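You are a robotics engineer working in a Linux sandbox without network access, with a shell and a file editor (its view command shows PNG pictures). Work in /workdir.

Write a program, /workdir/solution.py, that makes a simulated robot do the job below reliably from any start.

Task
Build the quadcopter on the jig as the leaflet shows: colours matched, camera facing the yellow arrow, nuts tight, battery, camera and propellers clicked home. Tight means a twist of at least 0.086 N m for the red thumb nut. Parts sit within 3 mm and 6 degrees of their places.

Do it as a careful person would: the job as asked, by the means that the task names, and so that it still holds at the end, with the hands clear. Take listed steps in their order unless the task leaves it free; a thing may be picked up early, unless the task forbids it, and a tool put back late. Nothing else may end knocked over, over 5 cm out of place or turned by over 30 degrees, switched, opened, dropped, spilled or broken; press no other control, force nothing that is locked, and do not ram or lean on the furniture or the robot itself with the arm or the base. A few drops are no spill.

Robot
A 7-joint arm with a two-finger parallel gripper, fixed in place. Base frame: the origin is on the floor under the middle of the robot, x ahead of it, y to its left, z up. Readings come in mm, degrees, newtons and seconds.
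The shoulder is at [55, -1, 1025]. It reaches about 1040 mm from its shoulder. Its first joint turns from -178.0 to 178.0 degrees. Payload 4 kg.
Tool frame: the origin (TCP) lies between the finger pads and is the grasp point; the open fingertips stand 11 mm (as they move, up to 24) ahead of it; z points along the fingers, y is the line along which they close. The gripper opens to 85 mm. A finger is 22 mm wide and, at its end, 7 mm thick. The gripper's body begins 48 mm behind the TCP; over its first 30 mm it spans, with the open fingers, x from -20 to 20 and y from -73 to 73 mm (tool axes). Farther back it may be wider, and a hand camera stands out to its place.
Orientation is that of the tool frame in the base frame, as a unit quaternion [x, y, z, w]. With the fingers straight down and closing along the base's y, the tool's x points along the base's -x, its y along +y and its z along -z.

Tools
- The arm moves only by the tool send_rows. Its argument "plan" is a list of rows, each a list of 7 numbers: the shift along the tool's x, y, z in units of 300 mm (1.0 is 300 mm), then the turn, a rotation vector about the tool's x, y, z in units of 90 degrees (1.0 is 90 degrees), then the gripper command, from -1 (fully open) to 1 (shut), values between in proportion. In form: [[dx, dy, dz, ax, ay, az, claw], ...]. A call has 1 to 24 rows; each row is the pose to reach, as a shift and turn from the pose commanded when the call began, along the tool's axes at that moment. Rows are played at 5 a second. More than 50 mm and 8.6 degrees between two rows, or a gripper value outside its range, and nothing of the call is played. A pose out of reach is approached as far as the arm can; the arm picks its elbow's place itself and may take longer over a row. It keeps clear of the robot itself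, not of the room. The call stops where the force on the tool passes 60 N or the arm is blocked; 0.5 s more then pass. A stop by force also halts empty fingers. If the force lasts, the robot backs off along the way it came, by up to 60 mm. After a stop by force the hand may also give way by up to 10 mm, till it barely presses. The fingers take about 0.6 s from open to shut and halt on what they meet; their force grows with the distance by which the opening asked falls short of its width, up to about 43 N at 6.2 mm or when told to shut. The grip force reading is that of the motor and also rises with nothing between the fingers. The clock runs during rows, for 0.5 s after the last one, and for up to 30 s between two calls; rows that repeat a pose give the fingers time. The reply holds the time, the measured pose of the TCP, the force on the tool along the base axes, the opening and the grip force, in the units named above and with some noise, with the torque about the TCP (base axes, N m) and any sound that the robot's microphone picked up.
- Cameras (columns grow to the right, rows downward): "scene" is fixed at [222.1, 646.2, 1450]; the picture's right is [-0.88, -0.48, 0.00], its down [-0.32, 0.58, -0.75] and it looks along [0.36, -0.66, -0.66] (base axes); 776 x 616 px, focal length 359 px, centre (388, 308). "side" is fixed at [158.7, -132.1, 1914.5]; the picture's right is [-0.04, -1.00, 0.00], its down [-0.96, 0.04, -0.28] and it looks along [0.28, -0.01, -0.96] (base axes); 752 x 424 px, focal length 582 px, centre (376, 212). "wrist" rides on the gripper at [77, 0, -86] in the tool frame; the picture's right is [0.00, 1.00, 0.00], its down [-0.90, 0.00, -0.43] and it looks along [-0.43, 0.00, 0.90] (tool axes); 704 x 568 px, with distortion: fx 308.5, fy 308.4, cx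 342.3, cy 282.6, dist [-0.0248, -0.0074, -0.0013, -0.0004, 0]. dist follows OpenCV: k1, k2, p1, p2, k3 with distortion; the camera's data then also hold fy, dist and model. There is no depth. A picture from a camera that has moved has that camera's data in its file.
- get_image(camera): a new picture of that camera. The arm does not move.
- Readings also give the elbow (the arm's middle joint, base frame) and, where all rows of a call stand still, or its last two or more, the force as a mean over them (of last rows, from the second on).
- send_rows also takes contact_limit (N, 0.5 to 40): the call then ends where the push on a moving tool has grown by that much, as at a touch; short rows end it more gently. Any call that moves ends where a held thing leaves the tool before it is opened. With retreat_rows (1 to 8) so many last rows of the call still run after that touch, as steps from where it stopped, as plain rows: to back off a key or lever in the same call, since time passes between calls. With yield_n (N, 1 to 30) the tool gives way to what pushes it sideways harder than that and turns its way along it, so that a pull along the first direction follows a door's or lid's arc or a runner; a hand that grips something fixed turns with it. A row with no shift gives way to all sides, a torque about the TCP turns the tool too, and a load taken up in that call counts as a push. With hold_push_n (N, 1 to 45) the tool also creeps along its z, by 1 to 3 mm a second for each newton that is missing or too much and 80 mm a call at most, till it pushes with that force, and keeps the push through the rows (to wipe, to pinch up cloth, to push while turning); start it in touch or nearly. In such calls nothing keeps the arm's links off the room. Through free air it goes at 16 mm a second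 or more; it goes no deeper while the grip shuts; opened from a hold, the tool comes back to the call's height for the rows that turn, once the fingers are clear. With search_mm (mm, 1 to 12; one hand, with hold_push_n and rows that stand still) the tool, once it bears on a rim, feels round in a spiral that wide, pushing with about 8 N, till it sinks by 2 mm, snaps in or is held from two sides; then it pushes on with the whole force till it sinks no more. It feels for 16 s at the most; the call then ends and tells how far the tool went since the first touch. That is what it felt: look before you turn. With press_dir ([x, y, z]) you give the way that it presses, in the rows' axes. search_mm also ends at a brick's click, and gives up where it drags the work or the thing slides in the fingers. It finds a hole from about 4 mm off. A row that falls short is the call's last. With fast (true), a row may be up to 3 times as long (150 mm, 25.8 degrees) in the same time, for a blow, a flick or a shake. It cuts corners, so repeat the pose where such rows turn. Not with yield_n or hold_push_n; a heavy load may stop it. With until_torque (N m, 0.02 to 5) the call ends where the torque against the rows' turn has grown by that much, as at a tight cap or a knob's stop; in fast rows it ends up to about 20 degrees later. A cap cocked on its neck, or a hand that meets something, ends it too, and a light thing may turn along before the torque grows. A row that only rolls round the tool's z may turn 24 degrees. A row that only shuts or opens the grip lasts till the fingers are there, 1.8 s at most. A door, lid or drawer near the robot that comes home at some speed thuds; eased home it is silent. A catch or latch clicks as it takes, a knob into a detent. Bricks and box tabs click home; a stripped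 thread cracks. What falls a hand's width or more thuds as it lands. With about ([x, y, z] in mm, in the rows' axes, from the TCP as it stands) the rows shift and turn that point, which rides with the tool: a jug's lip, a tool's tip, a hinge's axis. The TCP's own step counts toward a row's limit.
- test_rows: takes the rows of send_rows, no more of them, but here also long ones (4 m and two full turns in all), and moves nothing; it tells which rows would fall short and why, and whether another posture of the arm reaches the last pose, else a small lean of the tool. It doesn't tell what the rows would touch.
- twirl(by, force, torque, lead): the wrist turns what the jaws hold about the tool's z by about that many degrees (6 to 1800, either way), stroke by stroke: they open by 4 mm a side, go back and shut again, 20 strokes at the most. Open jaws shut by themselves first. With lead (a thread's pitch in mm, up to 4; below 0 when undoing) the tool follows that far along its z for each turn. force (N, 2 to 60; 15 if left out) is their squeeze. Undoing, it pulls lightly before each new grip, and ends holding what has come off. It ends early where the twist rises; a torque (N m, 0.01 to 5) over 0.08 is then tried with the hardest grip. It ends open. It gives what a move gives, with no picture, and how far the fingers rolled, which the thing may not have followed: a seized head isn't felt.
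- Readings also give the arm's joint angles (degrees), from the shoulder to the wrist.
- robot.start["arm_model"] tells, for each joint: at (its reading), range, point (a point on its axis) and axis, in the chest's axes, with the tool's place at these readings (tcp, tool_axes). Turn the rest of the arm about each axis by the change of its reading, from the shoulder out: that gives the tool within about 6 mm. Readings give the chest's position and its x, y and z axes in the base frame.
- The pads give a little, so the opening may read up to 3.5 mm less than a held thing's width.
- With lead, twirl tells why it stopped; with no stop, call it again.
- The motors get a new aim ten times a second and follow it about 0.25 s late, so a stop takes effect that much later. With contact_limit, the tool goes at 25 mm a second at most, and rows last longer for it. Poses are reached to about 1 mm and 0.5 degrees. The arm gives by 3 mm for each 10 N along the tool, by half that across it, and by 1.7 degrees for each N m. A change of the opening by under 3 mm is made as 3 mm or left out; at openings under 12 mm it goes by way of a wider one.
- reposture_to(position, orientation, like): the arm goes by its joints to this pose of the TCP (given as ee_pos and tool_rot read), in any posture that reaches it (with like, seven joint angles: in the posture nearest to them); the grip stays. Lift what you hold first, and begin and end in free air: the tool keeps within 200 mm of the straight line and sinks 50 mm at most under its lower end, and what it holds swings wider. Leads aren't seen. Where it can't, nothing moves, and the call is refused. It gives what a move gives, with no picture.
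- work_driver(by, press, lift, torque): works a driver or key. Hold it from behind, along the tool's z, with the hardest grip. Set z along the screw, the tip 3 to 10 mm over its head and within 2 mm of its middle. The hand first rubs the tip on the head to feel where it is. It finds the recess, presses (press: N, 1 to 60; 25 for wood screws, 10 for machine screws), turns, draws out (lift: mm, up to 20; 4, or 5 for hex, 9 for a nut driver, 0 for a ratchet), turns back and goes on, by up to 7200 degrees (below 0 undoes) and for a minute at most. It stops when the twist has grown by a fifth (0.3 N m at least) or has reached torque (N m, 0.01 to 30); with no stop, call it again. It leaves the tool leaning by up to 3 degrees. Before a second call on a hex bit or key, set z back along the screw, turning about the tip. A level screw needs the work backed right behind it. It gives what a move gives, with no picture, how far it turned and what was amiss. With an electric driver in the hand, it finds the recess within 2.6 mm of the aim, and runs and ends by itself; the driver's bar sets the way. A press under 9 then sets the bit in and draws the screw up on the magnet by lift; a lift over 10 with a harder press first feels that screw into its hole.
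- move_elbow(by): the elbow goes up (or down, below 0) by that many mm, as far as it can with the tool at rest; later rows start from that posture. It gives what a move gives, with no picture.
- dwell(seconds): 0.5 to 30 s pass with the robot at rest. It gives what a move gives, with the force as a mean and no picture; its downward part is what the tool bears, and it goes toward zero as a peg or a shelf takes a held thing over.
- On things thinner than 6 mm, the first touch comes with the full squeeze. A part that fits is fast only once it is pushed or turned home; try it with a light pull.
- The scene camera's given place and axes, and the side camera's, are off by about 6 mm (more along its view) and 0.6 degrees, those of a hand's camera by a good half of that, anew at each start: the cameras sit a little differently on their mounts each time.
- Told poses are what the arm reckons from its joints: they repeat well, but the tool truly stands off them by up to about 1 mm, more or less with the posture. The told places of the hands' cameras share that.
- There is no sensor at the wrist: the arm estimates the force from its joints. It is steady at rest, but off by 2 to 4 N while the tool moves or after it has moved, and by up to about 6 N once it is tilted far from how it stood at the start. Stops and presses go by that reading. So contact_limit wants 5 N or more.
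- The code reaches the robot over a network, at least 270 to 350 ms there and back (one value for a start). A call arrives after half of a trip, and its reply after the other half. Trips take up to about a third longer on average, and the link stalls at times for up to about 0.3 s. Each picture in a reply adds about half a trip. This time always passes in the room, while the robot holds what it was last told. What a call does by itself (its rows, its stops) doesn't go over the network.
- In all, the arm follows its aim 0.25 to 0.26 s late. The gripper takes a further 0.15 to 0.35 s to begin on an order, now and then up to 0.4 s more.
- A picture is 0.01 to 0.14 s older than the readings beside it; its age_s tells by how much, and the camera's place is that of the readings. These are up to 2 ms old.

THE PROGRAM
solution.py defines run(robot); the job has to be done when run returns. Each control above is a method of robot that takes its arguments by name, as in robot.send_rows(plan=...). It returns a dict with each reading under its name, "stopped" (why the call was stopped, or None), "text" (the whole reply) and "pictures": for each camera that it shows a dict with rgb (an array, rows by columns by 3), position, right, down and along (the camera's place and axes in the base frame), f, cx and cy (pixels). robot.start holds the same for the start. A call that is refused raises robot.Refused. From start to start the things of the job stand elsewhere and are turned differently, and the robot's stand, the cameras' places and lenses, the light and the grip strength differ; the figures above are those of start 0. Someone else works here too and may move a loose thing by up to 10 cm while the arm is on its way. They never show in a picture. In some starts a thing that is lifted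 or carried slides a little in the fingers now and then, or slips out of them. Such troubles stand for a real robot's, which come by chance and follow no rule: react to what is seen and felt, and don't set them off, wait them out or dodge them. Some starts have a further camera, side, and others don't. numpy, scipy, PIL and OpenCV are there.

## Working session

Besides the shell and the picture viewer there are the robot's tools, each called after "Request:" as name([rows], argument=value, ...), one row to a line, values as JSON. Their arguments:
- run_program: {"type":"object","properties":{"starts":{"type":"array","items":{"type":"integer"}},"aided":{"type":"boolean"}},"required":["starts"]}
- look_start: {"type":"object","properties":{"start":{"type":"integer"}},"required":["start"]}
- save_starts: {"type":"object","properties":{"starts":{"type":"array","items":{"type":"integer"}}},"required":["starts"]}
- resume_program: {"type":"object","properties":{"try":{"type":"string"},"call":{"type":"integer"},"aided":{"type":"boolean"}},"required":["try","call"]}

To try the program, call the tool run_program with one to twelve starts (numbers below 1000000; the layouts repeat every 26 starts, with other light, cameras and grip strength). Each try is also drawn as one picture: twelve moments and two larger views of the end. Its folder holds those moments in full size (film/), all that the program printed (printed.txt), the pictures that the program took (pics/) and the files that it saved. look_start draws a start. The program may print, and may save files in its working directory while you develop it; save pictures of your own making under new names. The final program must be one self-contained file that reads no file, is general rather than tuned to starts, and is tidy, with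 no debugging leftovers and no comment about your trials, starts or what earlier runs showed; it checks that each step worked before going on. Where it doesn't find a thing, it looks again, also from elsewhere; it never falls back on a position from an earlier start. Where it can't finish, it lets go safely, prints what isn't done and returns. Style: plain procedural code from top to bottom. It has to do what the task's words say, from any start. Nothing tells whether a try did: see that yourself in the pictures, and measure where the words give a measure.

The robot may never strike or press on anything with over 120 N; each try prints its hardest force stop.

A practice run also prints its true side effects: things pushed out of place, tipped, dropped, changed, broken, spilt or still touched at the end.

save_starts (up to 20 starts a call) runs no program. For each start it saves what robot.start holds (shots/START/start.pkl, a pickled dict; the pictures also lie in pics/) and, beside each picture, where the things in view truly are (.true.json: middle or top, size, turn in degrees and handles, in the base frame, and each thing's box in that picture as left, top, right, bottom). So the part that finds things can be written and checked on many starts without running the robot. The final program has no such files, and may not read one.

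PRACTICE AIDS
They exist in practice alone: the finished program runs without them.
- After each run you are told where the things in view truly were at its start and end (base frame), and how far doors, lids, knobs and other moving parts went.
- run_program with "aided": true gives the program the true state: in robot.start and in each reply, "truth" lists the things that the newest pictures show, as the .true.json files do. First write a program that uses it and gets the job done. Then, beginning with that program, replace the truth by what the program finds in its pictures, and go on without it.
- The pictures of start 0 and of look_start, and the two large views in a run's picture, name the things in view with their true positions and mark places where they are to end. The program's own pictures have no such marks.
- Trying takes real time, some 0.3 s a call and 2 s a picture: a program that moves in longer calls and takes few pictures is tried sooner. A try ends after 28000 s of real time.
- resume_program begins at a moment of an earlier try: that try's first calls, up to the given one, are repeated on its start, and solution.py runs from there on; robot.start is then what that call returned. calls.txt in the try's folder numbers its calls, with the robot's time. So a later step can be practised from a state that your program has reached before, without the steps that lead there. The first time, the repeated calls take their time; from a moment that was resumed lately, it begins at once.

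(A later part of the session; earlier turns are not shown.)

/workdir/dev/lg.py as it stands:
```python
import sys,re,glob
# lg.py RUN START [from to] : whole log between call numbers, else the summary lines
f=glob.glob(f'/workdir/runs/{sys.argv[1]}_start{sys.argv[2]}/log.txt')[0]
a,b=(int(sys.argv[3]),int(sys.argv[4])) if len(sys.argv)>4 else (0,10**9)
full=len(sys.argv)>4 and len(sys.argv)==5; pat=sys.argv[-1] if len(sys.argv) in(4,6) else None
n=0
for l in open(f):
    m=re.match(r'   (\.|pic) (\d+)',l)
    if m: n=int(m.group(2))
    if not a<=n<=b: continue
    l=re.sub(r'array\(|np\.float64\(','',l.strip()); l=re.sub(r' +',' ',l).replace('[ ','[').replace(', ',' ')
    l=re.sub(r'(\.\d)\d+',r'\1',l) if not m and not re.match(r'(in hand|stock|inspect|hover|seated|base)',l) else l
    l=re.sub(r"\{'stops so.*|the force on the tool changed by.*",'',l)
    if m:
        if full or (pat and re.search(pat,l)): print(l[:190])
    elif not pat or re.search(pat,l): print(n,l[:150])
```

```bash
cd /workdir && python dev/lg.py 019 35 549 594 | grep -v -E "follow|pic" | cut -c1-175
```

```text
549 hover green propeller 0.9 [-0.04 0.19 0.48 0. -0. -0.03] [-0.06 0.2 0. 0. 0. -0. ]
553 grip green propeller -0.5 12.5 14.1 [0.4 0.7 -0.3 0.0 0.0 -0.2]
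554 hold green propeller 0.6 [0.7 0.1 0. -0. -0. 1.2 ]
. 557 travel<line_up 1636.4 [648.5 258.8 838.6] F [-0.9 0.1 -2.3] gap 12.5 50.4 q [30 50 9 70 -3 52 -21]
558 in hand green propeller 0.94 [0. -0. -0. 0. -0. -0.]
558 in hand green propeller 0.94 [-0. 0. 0.04 0. -0.17 -0.14]
558 in hand green propeller 0.94 [-0.01 0. 0.05 0. -0.18 -0.15]
558 base jig 0.93 [2.03 -0.56 -0. -0. 0. 0. ]
. 559 move<lower_onto 1638.2 [651.3 258.9 831.6] F [-1.6 0.0 -1.7] gap 12.5 49.5 q [30 50 8 69 -3 52 -21]
. 560 feel_to<lower_onto 1639.8 [651.3 259.0 826.0] F [-1.4 -0.6 -0.8] gap 12.5 49.9 q [30 51 8 70 -3 50 -21] stopped in row 4: touch
560 lowered green propeller [0.4 0.5 12.6 0.0 0.0 0.0]
. 561 press<lower_onto<fit_part 1649.4 [647.6 259.1 814.5] F [-0.4 -0.8 -0.1] gap 12.5 49.8 q [29 51 8 71 -4 49 -22] stopped in row 10: it sank and bears again or is held from
561 searched green propeller [-3.2 0.6 1.1 0.5 0.2 -0.4]
. 562 press<click_home<fit_part 1652.3 [648.2 259.0 814.3] F [-4.5 -2.8 12.1] gap 12.5 50.1 q [29 51 8 71 -4 48 -21]
. 563 press<click_home<fit_part 1655.1 [648.5 258.4 812.9] F [-7.6 -4.4 21.3] gap 12.5 49.4 q [29 51 8 72 -4 48 -22] {'heard': 'snap'}
. 564 ease_off<let_go<fit_part 1656.6 [648.7 258.4 812.9] F [-5.5 -3.2 15.9] gap 12.5 49.6 q [29 51 8 72 -4 48 -22]
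. 565 ease_off<let_go<fit_part 1658.0 [648.7 258.4 812.9] F [-4.2 -2.8 13.3] gap 12.5 49.9 q [29 51 8 72 -4 48 -22]
. 566 ease_off<let_go<fit_part 1659.4 [648.7 258.4 812.9] F [-3.4 -2.2 10.3] gap 12.5 50.2 q [29 51 8 72 -4 48 -22]
. 567 set_gap<let_go<fit_part 1661.1 [648.5 258.4 812.8] F [-0.3 -0.3 -0.8] gap 23.0 0.1 q [29 51 8 72 -4 48 -22]
. 568 move<let_go 1662.1 [640.7 257.9 844.0] F [0.3 0.9 -1.7] gap 23.0 0.1 q [30 48 8 72 -3 51 -22]
568 TROUBLE the arm stopped on its way: None
. 569 recover<build 1663.2 [641.0 258.2 844.3] F [0.4 0.7 -1.0] gap 23.0 0.2 q [30 48 8 72 -3 51 -22]
. 570 set_gap<look_at<check_work 1664.9 [641.0 258.2 844.3] F [0.4 0.7 -1.1] gap 85.0 0.0 q [30 48 8 72 -3 51 -22]
. 571 travel<look_from 1667.3 [526.9 193.2 885.2] F [2.3 1.4 -1.0] gap 85.0 0.0 q [19 29 -3 101 1 38 6]
. 573 travel<look_from 1669.7 [473.9 290.1 884.7] F [0.3 -0.4 -1.5] gap 85.0 0.1 q [35 29 -1 102 3 38 -10]
574 check deck 0.3 0.3 [1.2 0.0 -0.2 0.0 0. 0.7]
. 575 set_gap<look_at<inspect 1672.4 [474.0 290.1 885.7] F [0.4 -0.4 -1.1] gap 85.0 0.3 q [35 29 -1 102 3 38 -10]
. 576 travel<look_from 1674.4 [481.9 182.9 895.7] F [-1.0 0.8 -1.1] gap 85.0 0.1 q [26 23 2 110 1 36 -8]
. 578 travel<look_from 1676.8 [513.0 77.2 895.1] F [-0.1 1.9 -1.7] gap 85.0 0.1 q [8 23 0 110 -3 35 10]
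579 inspect orange propeller 0.81 ([-1.17 -0.77 0. ]) [534.79 138.85 794.28]) [-0. -0. 1.]))
579 plan orange propeller 0.6 1488 ((0 0 0) 2.5 0 0 0 6.1) 0.0) 90)
581 hover orange propeller 0.87 [0.11 0.5 -0.77 1.57 -1.4 -0.01] [0.15 0.01 -0. 0. 0. 0.06]
585 grip orange propeller -0.6 12.5 14.1 [-0.0 0.2 -0.3 0.0 -0.0 -0.1]
586 hold orange propeller 0.8 [0.1 0.0 0. -0. 0. 0.1]
. 589 travel<line_up 1694.5 [536.3 139.1 837.6] F [-0.3 1.1 -1.4] gap 12.5 49.7 q [4 40 -18 93 15 50 63]
590 in hand orange propeller 0.81 [0. -0. 0. -0. -0. -0.]
590 in hand orange propeller 1.0 [-0.32 0.01 0.41 -0.01 -4.46 -0.2 ]
590 in hand orange propeller 0.99 [-0.33 0.01 0.4 -0.01 -4.45 -0.2 ]
590 TROUBLE the orange propeller has slid in the fingers
. 591 travel<put_down 1697.1 [404.3 274.2 844.7] F [-0.4 -0.1 -1.8] gap 0.0 40.2 q [23 33 -20 105 13 42 47] stopped in row 6: the held thing left the tool; the commanded pose 
. 592 check_hold<travel 1699.0 [404.1 274.4 844.6] F [-0.8 0.7 -2.3] gap 0.0 40.2 q [23 33 -20 105 13 42 47]
. 593 recover<build 1700.0 [404.1 274.4 844.7] F [-0.6 0.6 -2.2] gap 0.0 39.7 q [23 33 -20 105 13 42 47]
. 594 set_gap<look_at<check_work 1701.9 [404.1 274.3 844.7] F [-0.7 0.6 -2.2] gap 85.0 0.1 q [23 33 -20 105 13 42 47]
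```

```bash
cd /workdir && ls && wc -l src/*
```

```text
build.py
dev
log.txt
mont.py
pics
runs
shots
solution.py
src
start0
sub.py
truths.py
view
  158 src/a_geometry.py
  119 src/b_shapes.py
  189 src/c_fitting.py
   84 src/d_kit.py
  160 src/e_finding.py
  196 src/f_motion.py
  113 src/g_looking.py
  115 src/h_planning.py
  214 src/i_handling.py
  210 src/j_job.py
 1558 total
```

```bash
cd /workdir && cat src/f_motion.py src/g_looking.py
```

```text
# ---------------------------------------------------------------- reach and room

UPPER_ARM, FOREARM, WRIST_TO_TCP = 420.8, 314.4, 309.5
OPEN = 85.0


def wrapped(angle):
    return (angle + 180) % 360 - 180


def lean_of(T):
    return float(np.degrees(np.arccos(np.clip(-T[2, 2], -1, 1))))


def joints_for(job, T):
    """Joint angles with the elbow straight up, for the nearest reach there is; and the wrist's distance."""
    wrist = T[:3, 3] - WRIST_TO_TCP * T[:3, 2] - job.shoulder
    span = np.linalg.norm(wrist)
    inner = np.degrees(np.arccos(np.clip([(UPPER_ARM ** 2 + FOREARM ** 2 - span ** 2) / (2 * UPPER_ARM * FOREARM),
                                          (UPPER_ARM ** 2 + span ** 2 - FOREARM ** 2) / (2 * UPPER_ARM * span)], -1, 1)))
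    swing, lift, elbow = heading(wrist), np.degrees(np.arccos(wrist[2] / span)) - inner[1], 180 - inner[0]
    hand = (turn(z=swing) @ turn(y=lift + elbow))[:3, :3].T @ T[:3, :3]
    twist = wrapped(2 * heading(hand[:2, 2])) / 2
    hand = turn(z=-twist)[:3, :3] @ hand
    bend, roll = heading(hand[[2, 0], 2]), heading(hand[1, [1, 0]])
    return np.array([swing, lift, 0, elbow, -twist, bend, wrapped(180 - roll)]), span


def reachable(job, T, spare=1.0):
    joints, span = joints_for(job, T)
    return 244 + 4 * spare < span < 731 - 7 * spare and abs(joints[5]) < 115 - 5 * spare and abs(joints[6]) < 172 - 17 * spare


def distance(shape, T, other, U, limit):
    """The least distance between two shapes, counted up to limit."""
    least = limit
    if np.linalg.norm((T - U)[:3, 3]) < shape["radius"] + other["radius"] + limit:
        for a, b, relative in ((shape, other, inverse(U) @ T), (other, shape, inverse(T) @ U)):
            low, high = b["box"] + [[-limit], [limit]]
            middle, half = apply(relative, a["box"].mean(axis=0)), np.abs(relative[:3, :3]) @ (a["box"][1] - a["box"][0]) / 2
            if (middle - half > high).any() or (middle + half < low).any():
                return limit
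            points = apply(relative, a["rim"])
            points = points[((points > low) & (points < high)).all(axis=1)]
            if len(points):
                least = min(least, clearance(b, points).min())
    return least


def lowest(shape, T):
    return float((shape["corners"] @ T[2, :3]).min() + T[2, 3])


def in_the_way(shape, T, things, room):
    """The first of the things that comes nearer than room to the shape, or None."""
    for thing in things:
        need = room + thing["kind"].get("berth", 0)
        if distance(shape, T, thing["kind"]["shape"], thing["pose"], max(need, 0.1)) < need:
            return thing
    return None


def moving_shapes(job, T):
    shapes = [(hand_shape(round(job.gap)), T)]
    return shapes + [(job.held["kind"]["shape"], T @ job.in_hand)] if job.held else shapes


def others(job, *but):
    return [t for t in job.things if t["pose"] is not None and not any(t is b for b in but)]


# ---------------------------------------------------------------- moving

def take_in(job, reply):
    job.reply, job.gap = reply, float(np.clip(reply["finger_gap"], 0, OPEN))
    job.tool = pose(reply["ee_pos"], Rotation.from_quat(reply["tool_rot"]).as_matrix())
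    heard = reply.get("heard", "")
    job.clicked = (job.clicked or "snap" in heard or "click" in heard) and "pop" not in heard
    log_reply(job, reply)  #D
    return reply


def line(A, B, step=40.0, turn_step=7.0):
    length, angle = apart(A, B)
    count = int(np.ceil(max(length / step, angle / turn_step, 1)))
    return [between(A, B, (i + 1) / count) for i in range(count)]


def rows_for(job, path):
    steps = [inverse(job.aim) @ T for T in path]
    return [np.r_[S[:3, 3] / 300, rotvec(S) / 90, job.claw].tolist() for S in steps]


def check_hold(job):
    """Raises where the fingers have lost their load, which then counts as dropped right below."""
    if job.held and (job.gap < job.grip["gap"] - 4 or job.reply["gripper_force"] < 10):
        if take_in(job, job.robot.dwell(seconds=1.0))["finger_gap"] < 2.5:
            thing, T = job.held, job.tool @ job.in_hand
            thing["pose"], thing["dropped"] = shift(z=TABLE - lowest(thing["kind"]["shape"], T)) @ T, True
            job.held = None
            raise RuntimeError(f"the {thing['name']} slipped out of the fingers")


def play(job, path, **options):
    """Runs through the poses. Returns False where the arm stopped on the way."""
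    for first in range(0, len(path), 18):
        part = path[first:first + 18]
        reply = take_in(job, job.robot.send_rows(plan=rows_for(job, part), **options))
        arrived = not reply["stopped"] and apart(job.tool, part[-1])[0] < 8 and apart(job.tool, part[-1])[1] < 4
        job.aim = between(part[-1], job.tool, 0.3) if arrived else job.tool
        check_hold(job)
        if not arrived:
            return False
    return True


def move(job, goal):
    if not play(job, line(job.aim, goal)):
        raise RuntimeError(f"the arm stopped on its way: {job.reply['stopped']}")


def feel_to(job, goal, force=6.0):
    """Goes slowly, and stops at a touch. Returns how far short of the goal the tool is."""
    start = job.aim
    play(job, line(start, goal, 4.0), contact_limit=force)
    return float((goal - job.tool)[:3, 3] @ unit((goal - start)[:3, 3]))


def press(job, force, **options):
    """Pushes straight down with this force."""
    rows = [[0, 0, 0, 0, 0, 0, job.claw]] * 10
    take_in(job, job.robot.send_rows(plan=rows, hold_push_n=force, press_dir=(-job.aim[2, :3]).tolist(), **options))
    job.aim = job.tool


def ease_off(job, left=4.0):
    """Lowers the arm's push on whatever it bears on to what may be left, in steps too small to turn it into a pull."""
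    for _ in range(8):
        job.aim, push = job.tool, job.reply["contact_force"][2]
        if push > left:
            take_in(job, job.robot.send_rows(plan=rows_for(job, [lifted(job.aim, 0.3 * (push - left) + 1)] * 3)))
    job.aim = job.tool


def set_gap(job, gap):
    job.claw = float(np.clip(1 - 2 * gap / OPEN, -1, 1))
    take_in(job, job.robot.send_rows(plan=[[0, 0, 0, 0, 0, 0, job.claw]]))


def sweep(job, A, B):
    """Poses along the straight line, with the hand turning the way that the last joint allows."""
    ends = []
    for T in (A, B):
        tilt = unit(np.cross(-UP, T[:3, 2])) * lean_of(T)
        joints = job.reply["joint angles"] if apart(T, job.tool)[1] < 1 and T is A else joints_for(job, T)[0]
        near = joints[0] + joints[6] - joints[4] * np.cos(np.radians(joints[5]))
        ends.append(np.r_[T[:3, 3], tilt, near + wrapped(heading((turn(*-tilt) @ T)[:3, 0]) - near)])
    change = ends[1] - ends[0]
    count = int(np.ceil(max(np.linalg.norm(change[:3]) / 40, (np.linalg.norm(change[3:6]) + abs(change[6])) / 7.5, 1)))
    return [pose(x[:3]) @ turn(*x[3:6]) @ turn(z=x[6]) @ turn(x=180) for x in np.linspace(*ends, count + 1)[1:]]


def raised(job, T, floor):
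    """T drawn back along the tool until the hand and its load are above floor."""
    rise = floor - min(lowest(shape, U) for shape, U in moving_shapes(job, T))
    return T @ shift(z=max(rise, 0) / T[2, 2])


def route(job, goal):
    """A low way to the goal that is clear of all known things, if need be by the middle of the table."""
    obstacles = others(job, job.held)
    for room in (12, 3, -1):
        for floor in TABLE + np.array([45, 60, 80, 120, 180, 280]):
            start, end = raised(job, job.aim, floor), raised(job, goal, floor)
            bearing = heading(unit(start[:3, 3] - job.shoulder) + unit(end[:3, 3] - job.shoulder))
            middle = raised(job, pose(job.shoulder * (1, 1, 0)) @ turn(z=bearing) @ shift(440, 0, TABLE) @ turn(x=180), floor)
            for stops in ([start, end], [start, middle, end]):
                across = [T for A, B in zip(stops, stops[1:]) for T in sweep(job, A, B)]
                path = line(job.aim, start) + across + line(end, goal)
                fine = [T for A, B in zip([start] + across, across) for T in line(A, B, 15.0, 8.0)]
                if all(reachable(job, T, 0) for T in path[2:]) and not any(
                        lowest(shape, U) < floor - 15 or in_the_way(shape, U, obstacles, room)
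                        for T in fine for shape, U in moving_shapes(job, T)):
                    return path
    return None


def travel(job, goal):
    path = route(job, goal)
    if path is None:
        raise RuntimeError("no free way")
    for first in range(0, len(path), 18):
        if not play(job, path[first:first + 18]):
            raise RuntimeError(f"the arm stopped on its way: {job.reply['stopped']}")
        if abs(job.reply["joint angles"][2]) > 25:
            take_in(job, job.robot.move_elbow(by=150))
# ---------------------------------------------------------------- looking

def mount_view(job, view):
    """Gives a picture its camera's place, and hides the hand and the leaflet in it."""
    view["pose"] = view["tool"] @ job.camera
    view["hidden"][:] = 0
    cover(view, view["hidden"], finger_solids(view["gap"]), inverse(job.camera), 4 if job.jig else 20)
    if job.leaflet:
        cover(view, view["hidden"], job.leaflet["kind"]["shape"]["solids"][:1], inverse(view["pose"]) @ job.leaflet["pose"], 4)
    return view


def look(job):
    view = make_view(job.robot.get_image(camera="wrist")["pictures"]["wrist"])
    view["gap"], view["tool"] = job.gap, pose(job.tool[:3, 3], view["told"][:3, :3] @ job.told_camera[:3, :3].T)
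    log_view(job, view)  #D
    return mount_view(job, view)


def viewpoint(job, point, far, lean, yaw=0.0, aside=0.0):
    """The tool's pose, leaning away from the shoulder, that has the point in the free part of the picture."""
    hand = turn(z=heading(point - job.shoulder)) @ turn(y=-lean) @ turn(z=yaw) @ turn(x=180)
    return pose(point) @ hand @ pose(-apply(job.camera, (aside, -0.15 * far, far)))


def look_from(job, poses):
    views = []
    for T in poses:
        travel(job, T)
        views.append(look(job))
    return views


def free_viewpoints(job, point, far, yaw=0.0, asides=(-55, 55)):
    """Places side by side from which the point can be seen, or none."""
    hand = hand_shape(round(job.gap))
    for more in (0, 40, 100):
        for lean in (12, 0, 25, -12, 38, 50):
            poses = [viewpoint(job, point, far + more, lean, yaw, aside) for aside in asides]
            if all(reachable(job, T) and lowest(hand, T) > TABLE + 50 and not in_the_way(hand, T, others(job), 15) for T in poses):
                return sorted(poses, key=lambda T: apart(T, job.aim)[0])
    return []


def look_at(job, point, far=175.0, yaw=0.0):
    set_gap(job, OPEN)
    return look_from(job, free_viewpoints(job, point, far, yaw))


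def survey(job, offset_angle):
    """Pictures of the whole table in front of the robot, a far row and a near row."""
    def spot(radius, bearing):
        return apply(pose(job.shoulder * (1, 1, 0)) @ turn(z=bearing + offset_angle), (radius, 0, TABLE))

    far = [viewpoint(job, spot(630, bearing), 380, 30) for bearing in range(-52, 100, 24)]
    near = [viewpoint(job, spot(390, bearing), 350, 8) for bearing in range(84, -60, -33)]
    poses = far + near if heading(job.aim[:3, 3]) < 20 else far[::-1] + near[::-1]
    return look_from(job, poses)


def calibrate(job, J):
    """Looks at the jig from all round, and fits its pose together with the camera's place on the hand."""
    stands = ((-125, 0), (-60, 0), (0, 32), (0, -8), (60, 0), (125, 0))
    poses = [viewpoint(job, J[:3, 3], 225, lean, yaw) for yaw, lean in stands]
    views = look_from(job, [T for T in poses if reachable(job, T, 0.5)])
    return fit_mount(job, J, views)


def fit_mount(job, J, views):
    def place(x, k):
        return inverse(nudged(views[k]["tool"], x[12 + 6 * k:18 + 6 * k]) @ nudged(job.camera, x[6:12])) @ nudged(J, x[:6])

    spread = [5, 5, 0.1, 0.02, 0.02, 2] + [3, 3, 3, 0.4, 0.4, 0.4] + [0.3, 0.3, 0.3, 0.04, 0.04, 0.04] * len(views)
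    x, support = fit_edges(lambda T, k: outline(views[k], job.kit["jig"]["shape"], T), views, place, spread, (14, 9, 5, 3, 2, 2))
    log("calibration", support, x[:12], np.abs(x[12:].reshape(-1, 6)).max(axis=0))  #D
    if support < 0.4:
        raise RuntimeError("the jig isn't seen well enough")
    job.camera = nudged(job.camera, x[6:12])
    return nudged(J, x[:6])


def find_bench(job, views):
    """The jig and the leaflet behind it."""
    kind = job.kit["jig"]
    found = guesses(kind, kind["lies"], views, [], patch(np.eye(4), 150, 850, -650, 750, 6), 1)
    if not found or found[0][0] < 0.5:
        raise RuntimeError("the jig isn't seen")
    J = found[0][1]
    J, _ = fit_pose(kind, best_views(views, J[:3, 3], 3), J, (9, 9, 0.1, 0.01, 0.01, 4), (8, 5, 3))
    job.jig = {"name": "jig", "kind": kind, "pose": calibrate(job, J), "placed": True}
    job.things.append(job.jig)
    views = [mount_view(job, view) for view in views]
    kind = job.kit["leaflet"]
    facing = dict(kind["lies"][0], yaws=heading(J[:3, 0]) + np.arange(150, 211, 2))
    found = guesses(kind, [facing], views, [job.jig], patch(J, -350, 350, -480, -180, 7), 1)
    if not found or found[0][0] < 0.4:
        raise RuntimeError("the leaflet isn't seen")
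    L = found[0][1]
    L, _ = fit_pose(kind, best_views(views, L[:3, 3], 3), L, (9, 9, 0.1, 0.01, 0.01, 4), (12, 8, 5, 3))
    job.leaflet = {"name": "leaflet", "kind": kind, "pose": L, "placed": True}
    job.things.append(job.leaflet)
    job.survey = [mount_view(job, view) for view in views]


def start_job(robot):
    start = robot.start
    joints = np.array(start["arm_model"]["point"]) + start["chest position"]
    job = SimpleNamespace(robot=robot, kit=make_kit(), things=[], jig=None, leaflet=None, survey=[], held=None, in_hand=None,
                          claw=-1.0, clicked=False, shoulder=np.r_[joints[0, :2], joints[1, 2]])
    take_in(job, start)
    job.aim = job.tool
    job.camera = job.told_camera = inverse(job.tool) @ make_view(start["pictures"]["wrist"])["told"]
    return job
```

```bash
cd /workdir && cat src/h_planning.py src/i_handling.py
```

```text
# ---------------------------------------------------------------- choosing a grip

HOVER = 40.0
LEAST_BITE = 3.2  # mm of a face that the pads must cover, or it springs out of them
FITS = ((9.0, 2.5, 0.0), (5.0, 0.5, 2.0))  # how much wider the fingers open, room beside them, cost


def askew(grip):
    """The grip as it stands before the fingers shut."""
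    return dict(grip, tool=grip["skew"] @ grip["tool"])


def clash(thing, grip, P, obstacles):
    """What is in the hand's way when it takes or leaves the thing at pose P: a thing, "table" or None."""
    tool = P @ grip["tool"]
    wide, shut = hand_shape(round(min(grip["open"], OPEN)), grip["room"]), hand_shape(round(grip["gap"]), grip["room"])
    if lowest(shut, tool) < TABLE + 0.7:
        return "table"
    for shape, T, more in ((wide, tool, [dict(thing, pose=P)]), (shut, tool, []), (wide, tool @ shift(z=-15), []),
                           (hand_shape(round(OPEN)), tool @ shift(z=-HOVER), []), (shut, lifted(tool, 25), [])):
        hit = in_the_way(shape, T, more + obstacles, 0.7)
        if hit:
            return hit
    return None


def over_it(thing, P, obstacles, heights, room):
    """A loose thing that is in the way when the thing goes straight up from P."""
    loose = [t for t in obstacles if not t["placed"]]
    return next(filter(None, (in_the_way(thing["kind"]["shape"], lifted(P, h), loose, room) for h in heights)), None)


def wood_risk(job, thing, grip, maps):
    """The cost of fingertips that go down over the wooden racks and rests."""
    half, reach = grip["open"] / 2, tip_reach(grip["gap"])
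    tips = [(x, side * y, reach) for x in (-12, 0, 12) for y in (grip["gap"] / 2 + 1, half + 8) for side in (-1, 1)]
    points = apply(thing["pose"] @ grip["tool"], tips)
    risky = (points[:, 2] < TABLE + 18.5) & (np.abs(apply(inverse(job.jig["pose"]), points)[:, :2]).max(axis=1) > 126)
    for view, values in maps:
        risky &= ~(sample(values, project(view, apply(inverse(view["pose"]), points))) < 0.5)
    lie = levelled(thing["kind"], thing["pose"])[1]
    under = apply(lie["pose"] @ grip["tool"], tips)[:, 2] < 0.3
    return 3.0 * risky.any() + 4.0 * (risky & under).any()


def plan_grip(job, thing, goals, obstacles, steepest=56.0):
    """The best grip that suits both where the thing lies and one of the goals, with that goal; or None."""
    grips, P = thing["kind"]["grips"], thing["pose"]
    held = np.array([grip["tool"] for grip in grips])
    tools = [P @ np.array([grip["skew"] for grip in grips]) @ held] + [goal @ held for goal in goals]
    leans = np.degrees(np.arccos(np.clip([-T[:, 2, 2] for T in tools], -1, 1)))
    again = sum((np.linalg.norm((tools[0] - T)[:, :3, 3], axis=1) < 20) & ((tools[0] * T)[:, :3, :3].sum(axis=(1, 2)) > 2.8)
                for T in thing["tried"])
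    costs = np.array([grip["cost"] for grip in grips]) + 2.5 * again + leans[0] / 30 + leans[1:] / 12
    costs[(leans[0] > 56) | (leans[1:] > steepest)] = np.inf
    maps = [(view, paint_map(view, "wood")) for view in thing["views"]]

    @functools.lru_cache(maxsize=None)
    def strain(place, index):
        T = tools[place][index]
        if not all(reachable(job, U) for U in (T, T @ shift(z=-HOVER))) or not reachable(job, lifted(T, 30), 0.5):
            return np.inf
        joints = joints_for(job, T)[0]
        return (joints[6] / 150) ** 2 + max(24 - abs(joints[5]), 0) / 8

    def variant(index, fit, back):
        grip = grips[index]
        return dict(grip, tool=grip["tool"] @ shift(z=-back), bite=grip["bite"] - back, open=grip["gap"] + fit[0], room=fit[1])

    @functools.lru_cache(maxsize=None)
    def taking(*choice):
        grip = askew(variant(*choice))
        return np.inf if clash(thing, grip, P, obstacles) else wood_risk(job, thing, grip, maps)

    best, least, budget = None, np.inf, 1500
    for g, index in zip(*np.unravel_index(np.argsort(costs, axis=None), costs.shape)):
        if costs[g, index] >= least or budget < 0:
            break
        bite = grips[index]["bite"]
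        backs = np.linspace(0, bite - max(LEAST_BITE + 0.8, 0.45 * bite), 7)
        if strain(0, index) == np.inf or taking(index, FITS[1], backs[-1]) == np.inf or strain(g + 1, index) == np.inf:
            continue
        budget -= 1
        if clash(thing, variant(index, FITS[1], backs[-1]), goals[g], obstacles):
            continue
        for fit, back in itertools.product(FITS, backs):
            cost = costs[g, index] + strain(0, index) + strain(g + 1, index) + fit[2] + 3 * back / bite
            if cost < least and cost + taking(index, fit, back) < least and not clash(thing, variant(index, fit, back), goals[g], obstacles):
                best, least = (variant(index, fit, back), goals[g]), cost + taking(index, fit, back)
    log("plan", thing["name"], least, budget, best and (best[0]["centre"], best[0]["room"], round(lean_of(P @ askew(best[0])["tool"])), round(lean_of(best[1] @ best[0]["tool"])), round(apart(best[0]["skew"], UPRIGHT)[1]), round(best[0]["bite"], 1), apply(inverse(best[0]["tool"]), best[0]["centre"])[0].round(), round(heading(best[0]["tool"][:3, 1]))))  #D
    return best


def parking_places(job, thing, lie):
    """Poses on bare table, well within reach, for a thing that has to be put down.

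    On its side, a thing lies across the arm's reach, so that the hand can lean over it from either end."""
    points = patch(job.jig["pose"], -600, 600, -400, 300, 6)
    bare = shown(job.survey, [paint_map(view, "white") for view in job.survey], points) > 0.7
    taken = [apply(t["pose"], t["kind"]["shape"]["rim"]) for t in others(job, thing)]
    tree = cKDTree(np.vstack([points[~bare]] + taken)[:, :2])
    shape = thing["kind"]["shape"]
    spots = points[bare]
    room = tree.query(spots[:, :2])[0]
    radius = np.linalg.norm((spots - job.shoulder)[:, :2], axis=1)
    costs = (np.linalg.norm(spots - thing["pose"][:3, 3], axis=1) / 6 + np.linalg.norm(spots - job.jig["pose"][:3, 3], axis=1) / 8
             + 3 * np.maximum(0.5 * shape["radius"] + 50 - room, 0) + np.maximum(np.abs(radius - 500) - 100, 0))
    places = []
    for _ in range(4):
        spot = spots[costs.argmin()]
        costs[np.linalg.norm(spots - spot, axis=1) < 70] = np.inf
        poses = [pose(spot) @ turn(z=yaw) @ lie["pose"] for yaw in range(0, 360, 20)]
        poses = [T for T in poses if abs(T[:2, 2] @ unit((spot - job.shoulder)[:2])) < 0.5]
        places += [T for T in poses if tree.query(apply(T, shape["corners"])[:, :2])[0].min() > 12]
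    return places
# ---------------------------------------------------------------- keeping track of the loose things

SURE, SEEN = 0.5, 0.3  # shares of a thing's outline that lie on edges in the pictures
ANY_HEIGHT = (0, 9, 18, 27, 36)


def around(point, half, pitch=3.0):
    return patch(pose(point), -half, half, -half, half, pitch)


def find(job, thing, views, area, expected=(), any_way=False):
    """Things lie upright, except for those that are at ease on their sides; once dropped, they lie any way on anything."""
    kind = dict(thing["kind"], heights=ANY_HEIGHT) if thing["dropped"] else thing["kind"]
    lies = kind["lies"][:None if any_way or thing["dropped"] or thing["name"] in ("camera", "nut") else 1]
    return locate(kind, views, others(job, thing), area, lies, expected)


def take_stock(job):
    """Finds all loose parts in the pictures of the whole table."""
    area = patch(job.jig["pose"], -590, 590, -360, 215, 3.5)
    loose = [thing for thing in job.things if not thing["placed"]]
    for thing in loose:
        thing["pose"] = None
    for thing in loose:
        T, support = find(job, thing, job.survey, area)
        log("stock", thing["name"], support, T is not None and T[:3, 3])  #D
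        if support > SEEN:
            thing["pose"] = T


def next_part(job, name):
    """The loose part of this kind that lies nearest to the jig. Looks over the table again if none is known."""
    for offset_angle in (12, -6, None):
        known = [thing for thing in others(job) if thing["name"] == name and not thing["placed"]]
        if known:
            return min(known, key=lambda thing: apart(thing["pose"], job.jig["pose"])[0] * (not thing["dropped"]))
        if offset_angle is not None:
            set_gap(job, OPEN)
            job.survey = survey(job, offset_angle)
            take_stock(job)
    raise LookupError(f"no {name} is to be seen")


def check_neighbours(job, thing, views):
    for other in others(job, thing):
        seeing = best_views(views, other["pose"][:3, 3], 3)
        if not other["placed"] and apart(other["pose"], thing["pose"])[0] < 150 and len(seeing) > 1:
            T, support = refine(other["kind"], seeing, other["pose"], others(job, other))
            if support < SEEN:
                T, support = find(job, other, views, around(other["pose"][:3, 3], 130))
            if support > SURE + 0.1:
                other["pose"] = T


def inspect(job, thing):
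    """Measures where a loose thing lies from close by, and looks farther round if it isn't there."""
    for far, yaw, half in ((175, 0, 130), (175, 70, 130), (290, -60, 230), (175, 0, 130)):
        point = thing["pose"][:3, 3]
        views = look_at(job, point, far + thing["kind"]["shape"]["radius"] / 3, yaw)
        if not views:
            continue
        T, support = find(job, thing, views, around(point, 15, 2.0), [thing["pose"]])
        if support < SURE + 0.1:
            T, support = find(job, thing, views, around(point, half), [T] if support else [], True)
        log("inspect", thing["name"], support, T is not None and (offset(T, thing["pose"])[:3], T[:3, 3], T[:3, 2]))  #D
        if support > SURE:
            shifted = apart(T, thing["pose"])[0]
            thing["pose"], thing["views"] = T, views
            if shifted < 45 and far < 200:
                check_neighbours(job, thing, views)
                return
    thing["pose"] = None
    raise RuntimeError(f"the {thing['name']} isn't where it was")


# ---------------------------------------------------------------- taking and putting down

def pick_up(job, thing, grip):
    kind, taking = thing["kind"], askew(grip)["tool"]
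    travel(job, thing["pose"] @ taking @ shift(z=-HOVER))
    view, rest = look(job), others(job, thing)
    T, _ = refine(kind, thing["views"] + [view], thing["pose"], rest, (3, 2, 2))
    T = settle(kind, thing["views"] + [view], T, rest, kind["heights"][:1 if thing["dropped"] else None])
    here, support = fit_pose(kind, [view], T, (1, 1, 0.005, 0.01, 0.01, 1), (5, 3, 2), rest)
    log("hover", thing["name"], support, offset(T, thing["pose"]), offset(here, T))  #D
    thing["tried"].append(here @ taking)
    if support < SEEN or np.linalg.norm((here - thing["pose"])[:2, 3]) > 3:
        raise RuntimeError(f"the {thing['name']} has moved")
    thing["pose"] = here
    at = lifted(here @ taking, max(TABLE + 0.6 - lowest(hand_shape(round(grip["gap"])), here @ taking), 0))
    set_gap(job, grip["open"])
    move(job, at @ shift(z=-HOVER + 2))
    short = feel_to(job, at)
    if job.reply["stopped"]:
        move(job, job.aim @ shift(z=-0.6))
    deep = short < min(2.0, grip["bite"] - LEAST_BITE)
    if deep:
        set_gap(job, 0)
    log("grip", thing["name"], short, job.gap, grip["gap"], offset(job.tool, at))  #D
    if not deep or not -4 < job.gap - grip["gap"] < 3:
        let_go(job, max(job.gap + 5, grip["open"]))
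        raise RuntimeError(f"no grip on the {thing['name']}")
    in_hand = inverse(job.tool) @ here @ grip["skew"]
    job.held, job.grip, job.in_hand = thing, grip, shift(y=-apply(in_hand, grip["centre"])[1]) @ in_hand
    note_hold(job)
    if feel_to(job, lifted(job.aim, 14), 15) > 4:
        let_go(job, grip["open"])
        raise RuntimeError(f"the {thing['name']} is caught")
    move(job, lifted(job.aim, 16))


def let_go(job, gap):
    """Opens the fingers and draws them back."""
    ease_off(job, 11.0)
    if job.held:
        job.held["pose"] = job.tool @ job.in_hand
        job.held = None
    set_gap(job, gap)
    ease_off(job)
    move(job, job.aim @ shift(z=-HOVER))


def slid(job, step):
    """The held thing's pose in the tool frame after this step about the grip's middle."""
    pivot = pose(apply(job.as_taken, job.grip["centre"]))
    return nudged(pivot, step) @ inverse(pivot) @ job.as_taken


def note_hold(job):
    """Measures how the thing sits in the fingers, and notes its edges, by which a slide will show."""
    view, shape, camera = look(job), job.held["kind"]["shape"], inverse(job.camera)
    job.as_taken = job.in_hand
    step, support = fit_edges(lambda T, k: outline(view, shape, T), [view], lambda x, k: camera @ slid(job, x),
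                              (0.7, 0.1, 0.02, 0.03, 0.03, 0.5), (6, 4, 2, 2))
    log("hold", job.held["name"], support, step)  #D
    if support < SEEN:
        let_go(job, job.grip["open"])
        raise RuntimeError("the part doesn't sit in the fingers as it should")
    job.in_hand = job.as_taken = slid(job, step)
    job.marks = as_seen(view, outline(view, shape, camera @ job.in_hand), camera @ job.in_hand)


def see_in_hand(job, view):
    """Measures how far the thing has slid since it was taken. Returns whether it is still fit to be put in."""
    def fit(spread, spans):
        found = fit_edges(lambda T, k: job.marks, [view], lambda x, k: inverse(job.camera) @ slid(job, x), spread, spans)
        log("in hand", job.held["name"], found[1], found[0])  #D
        return found

    step, support = fit([0.001] * 6, (2,))
    for spans in ((4, 3, 2), (18, 12, 7, 4, 2, 2)):
        free_step, free_support = fit((1.5, 0.1, 3, 0.3, 5, 1), spans)
        if free_support > support + 0.12:
            step, support = free_step, free_support
    job.in_hand = slid(job, step)
    return support > 0.15 and np.linalg.norm(step[3:]) < 3.5 and job.grip["bite"] - step[2] > LEAST_BITE


def put_down(job, goal):
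    """Sets the held thing down on the table, or as near to it as the fingers get."""
    travel(job, lifted(goal @ inverse(job.in_hand), 25))
    see_in_hand(job, look(job))
    at = goal @ inverse(job.in_hand)
    move(job, lifted(at, 20))
    feel_to(job, lifted(at, TABLE - lowest(job.held["kind"]["shape"], goal) - 1.5))
    let_go(job, job.grip["open"])


def park(job):
    """Sets the held thing down on bare table, the way up that it is."""
    thing, now = job.held, job.tool @ job.in_hand
    thing["pose"] = now
    for goal in sorted(parking_places(job, thing, levelled(thing["kind"], now)[1]), key=lambda T: apart(T, now)[1]):
        tool = goal @ inverse(job.in_hand)
        if reachable(job, tool) and reachable(job, lifted(tool, HOVER)):
            if not in_the_way(hand_shape(round(job.grip["open"])), tool, others(job, thing), 2):
                return put_down(job, goal)
    feel_to(job, lifted(job.aim, TABLE - lowest(thing["kind"]["shape"], now)))
    thing["dropped"] = True
    let_go(job, job.grip["open"])


def set_aside(job, thing, depth=0):
    """Puts a thing on bare table, as near to upright as one grip allows."""
    for lie in sorted(thing["kind"]["lies"], key=lambda lie: -lie["pose"][2, 2]):
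        if lie["pose"][2, 2] >= thing["pose"][2, 2] - 0.4:
            places = parking_places(job, thing, lie)
            for fall in (0, 3, 6):
                goal = take(job, thing, [lifted(T, fall) for T in places], depth)
                if goal is not None:
                    return put_down(job, goal)
    raise RuntimeError(f"there is no way to move the {thing['name']}")


def take(job, thing, goals, depth=0, steepest=56.0):
    """Picks a thing up so that it can go to one of the goals, and returns that goal; None if no grip suits."""
    rest = others(job, thing)
    plan = plan_grip(job, thing, goals, rest, steepest) if goals else None
    blocker = over_it(thing, thing["pose"], rest, (4, 9, 15, 22, 30), -1.0)
    if goals and not plan:
        alone = plan_grip(job, thing, goals, [t for t in rest if t["placed"]], steepest)
        if not alone:
            return None
        blocker = blocker or clash(thing, askew(alone[0]), thing["pose"], rest) or clash(thing, *alone, rest)
    elif plan:
        blocker = blocker or over_it(thing, plan[1], rest, (0, 10, 20), 3.0)
    if blocker and depth < 2:
        inspect(job, blocker)
        set_aside(job, blocker, depth + 1)
        raise RuntimeError(f"the {blocker['name']} was in the way")
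    if not plan:
        return None
    pick_up(job, thing, plan[0])
    return plan[1]
```

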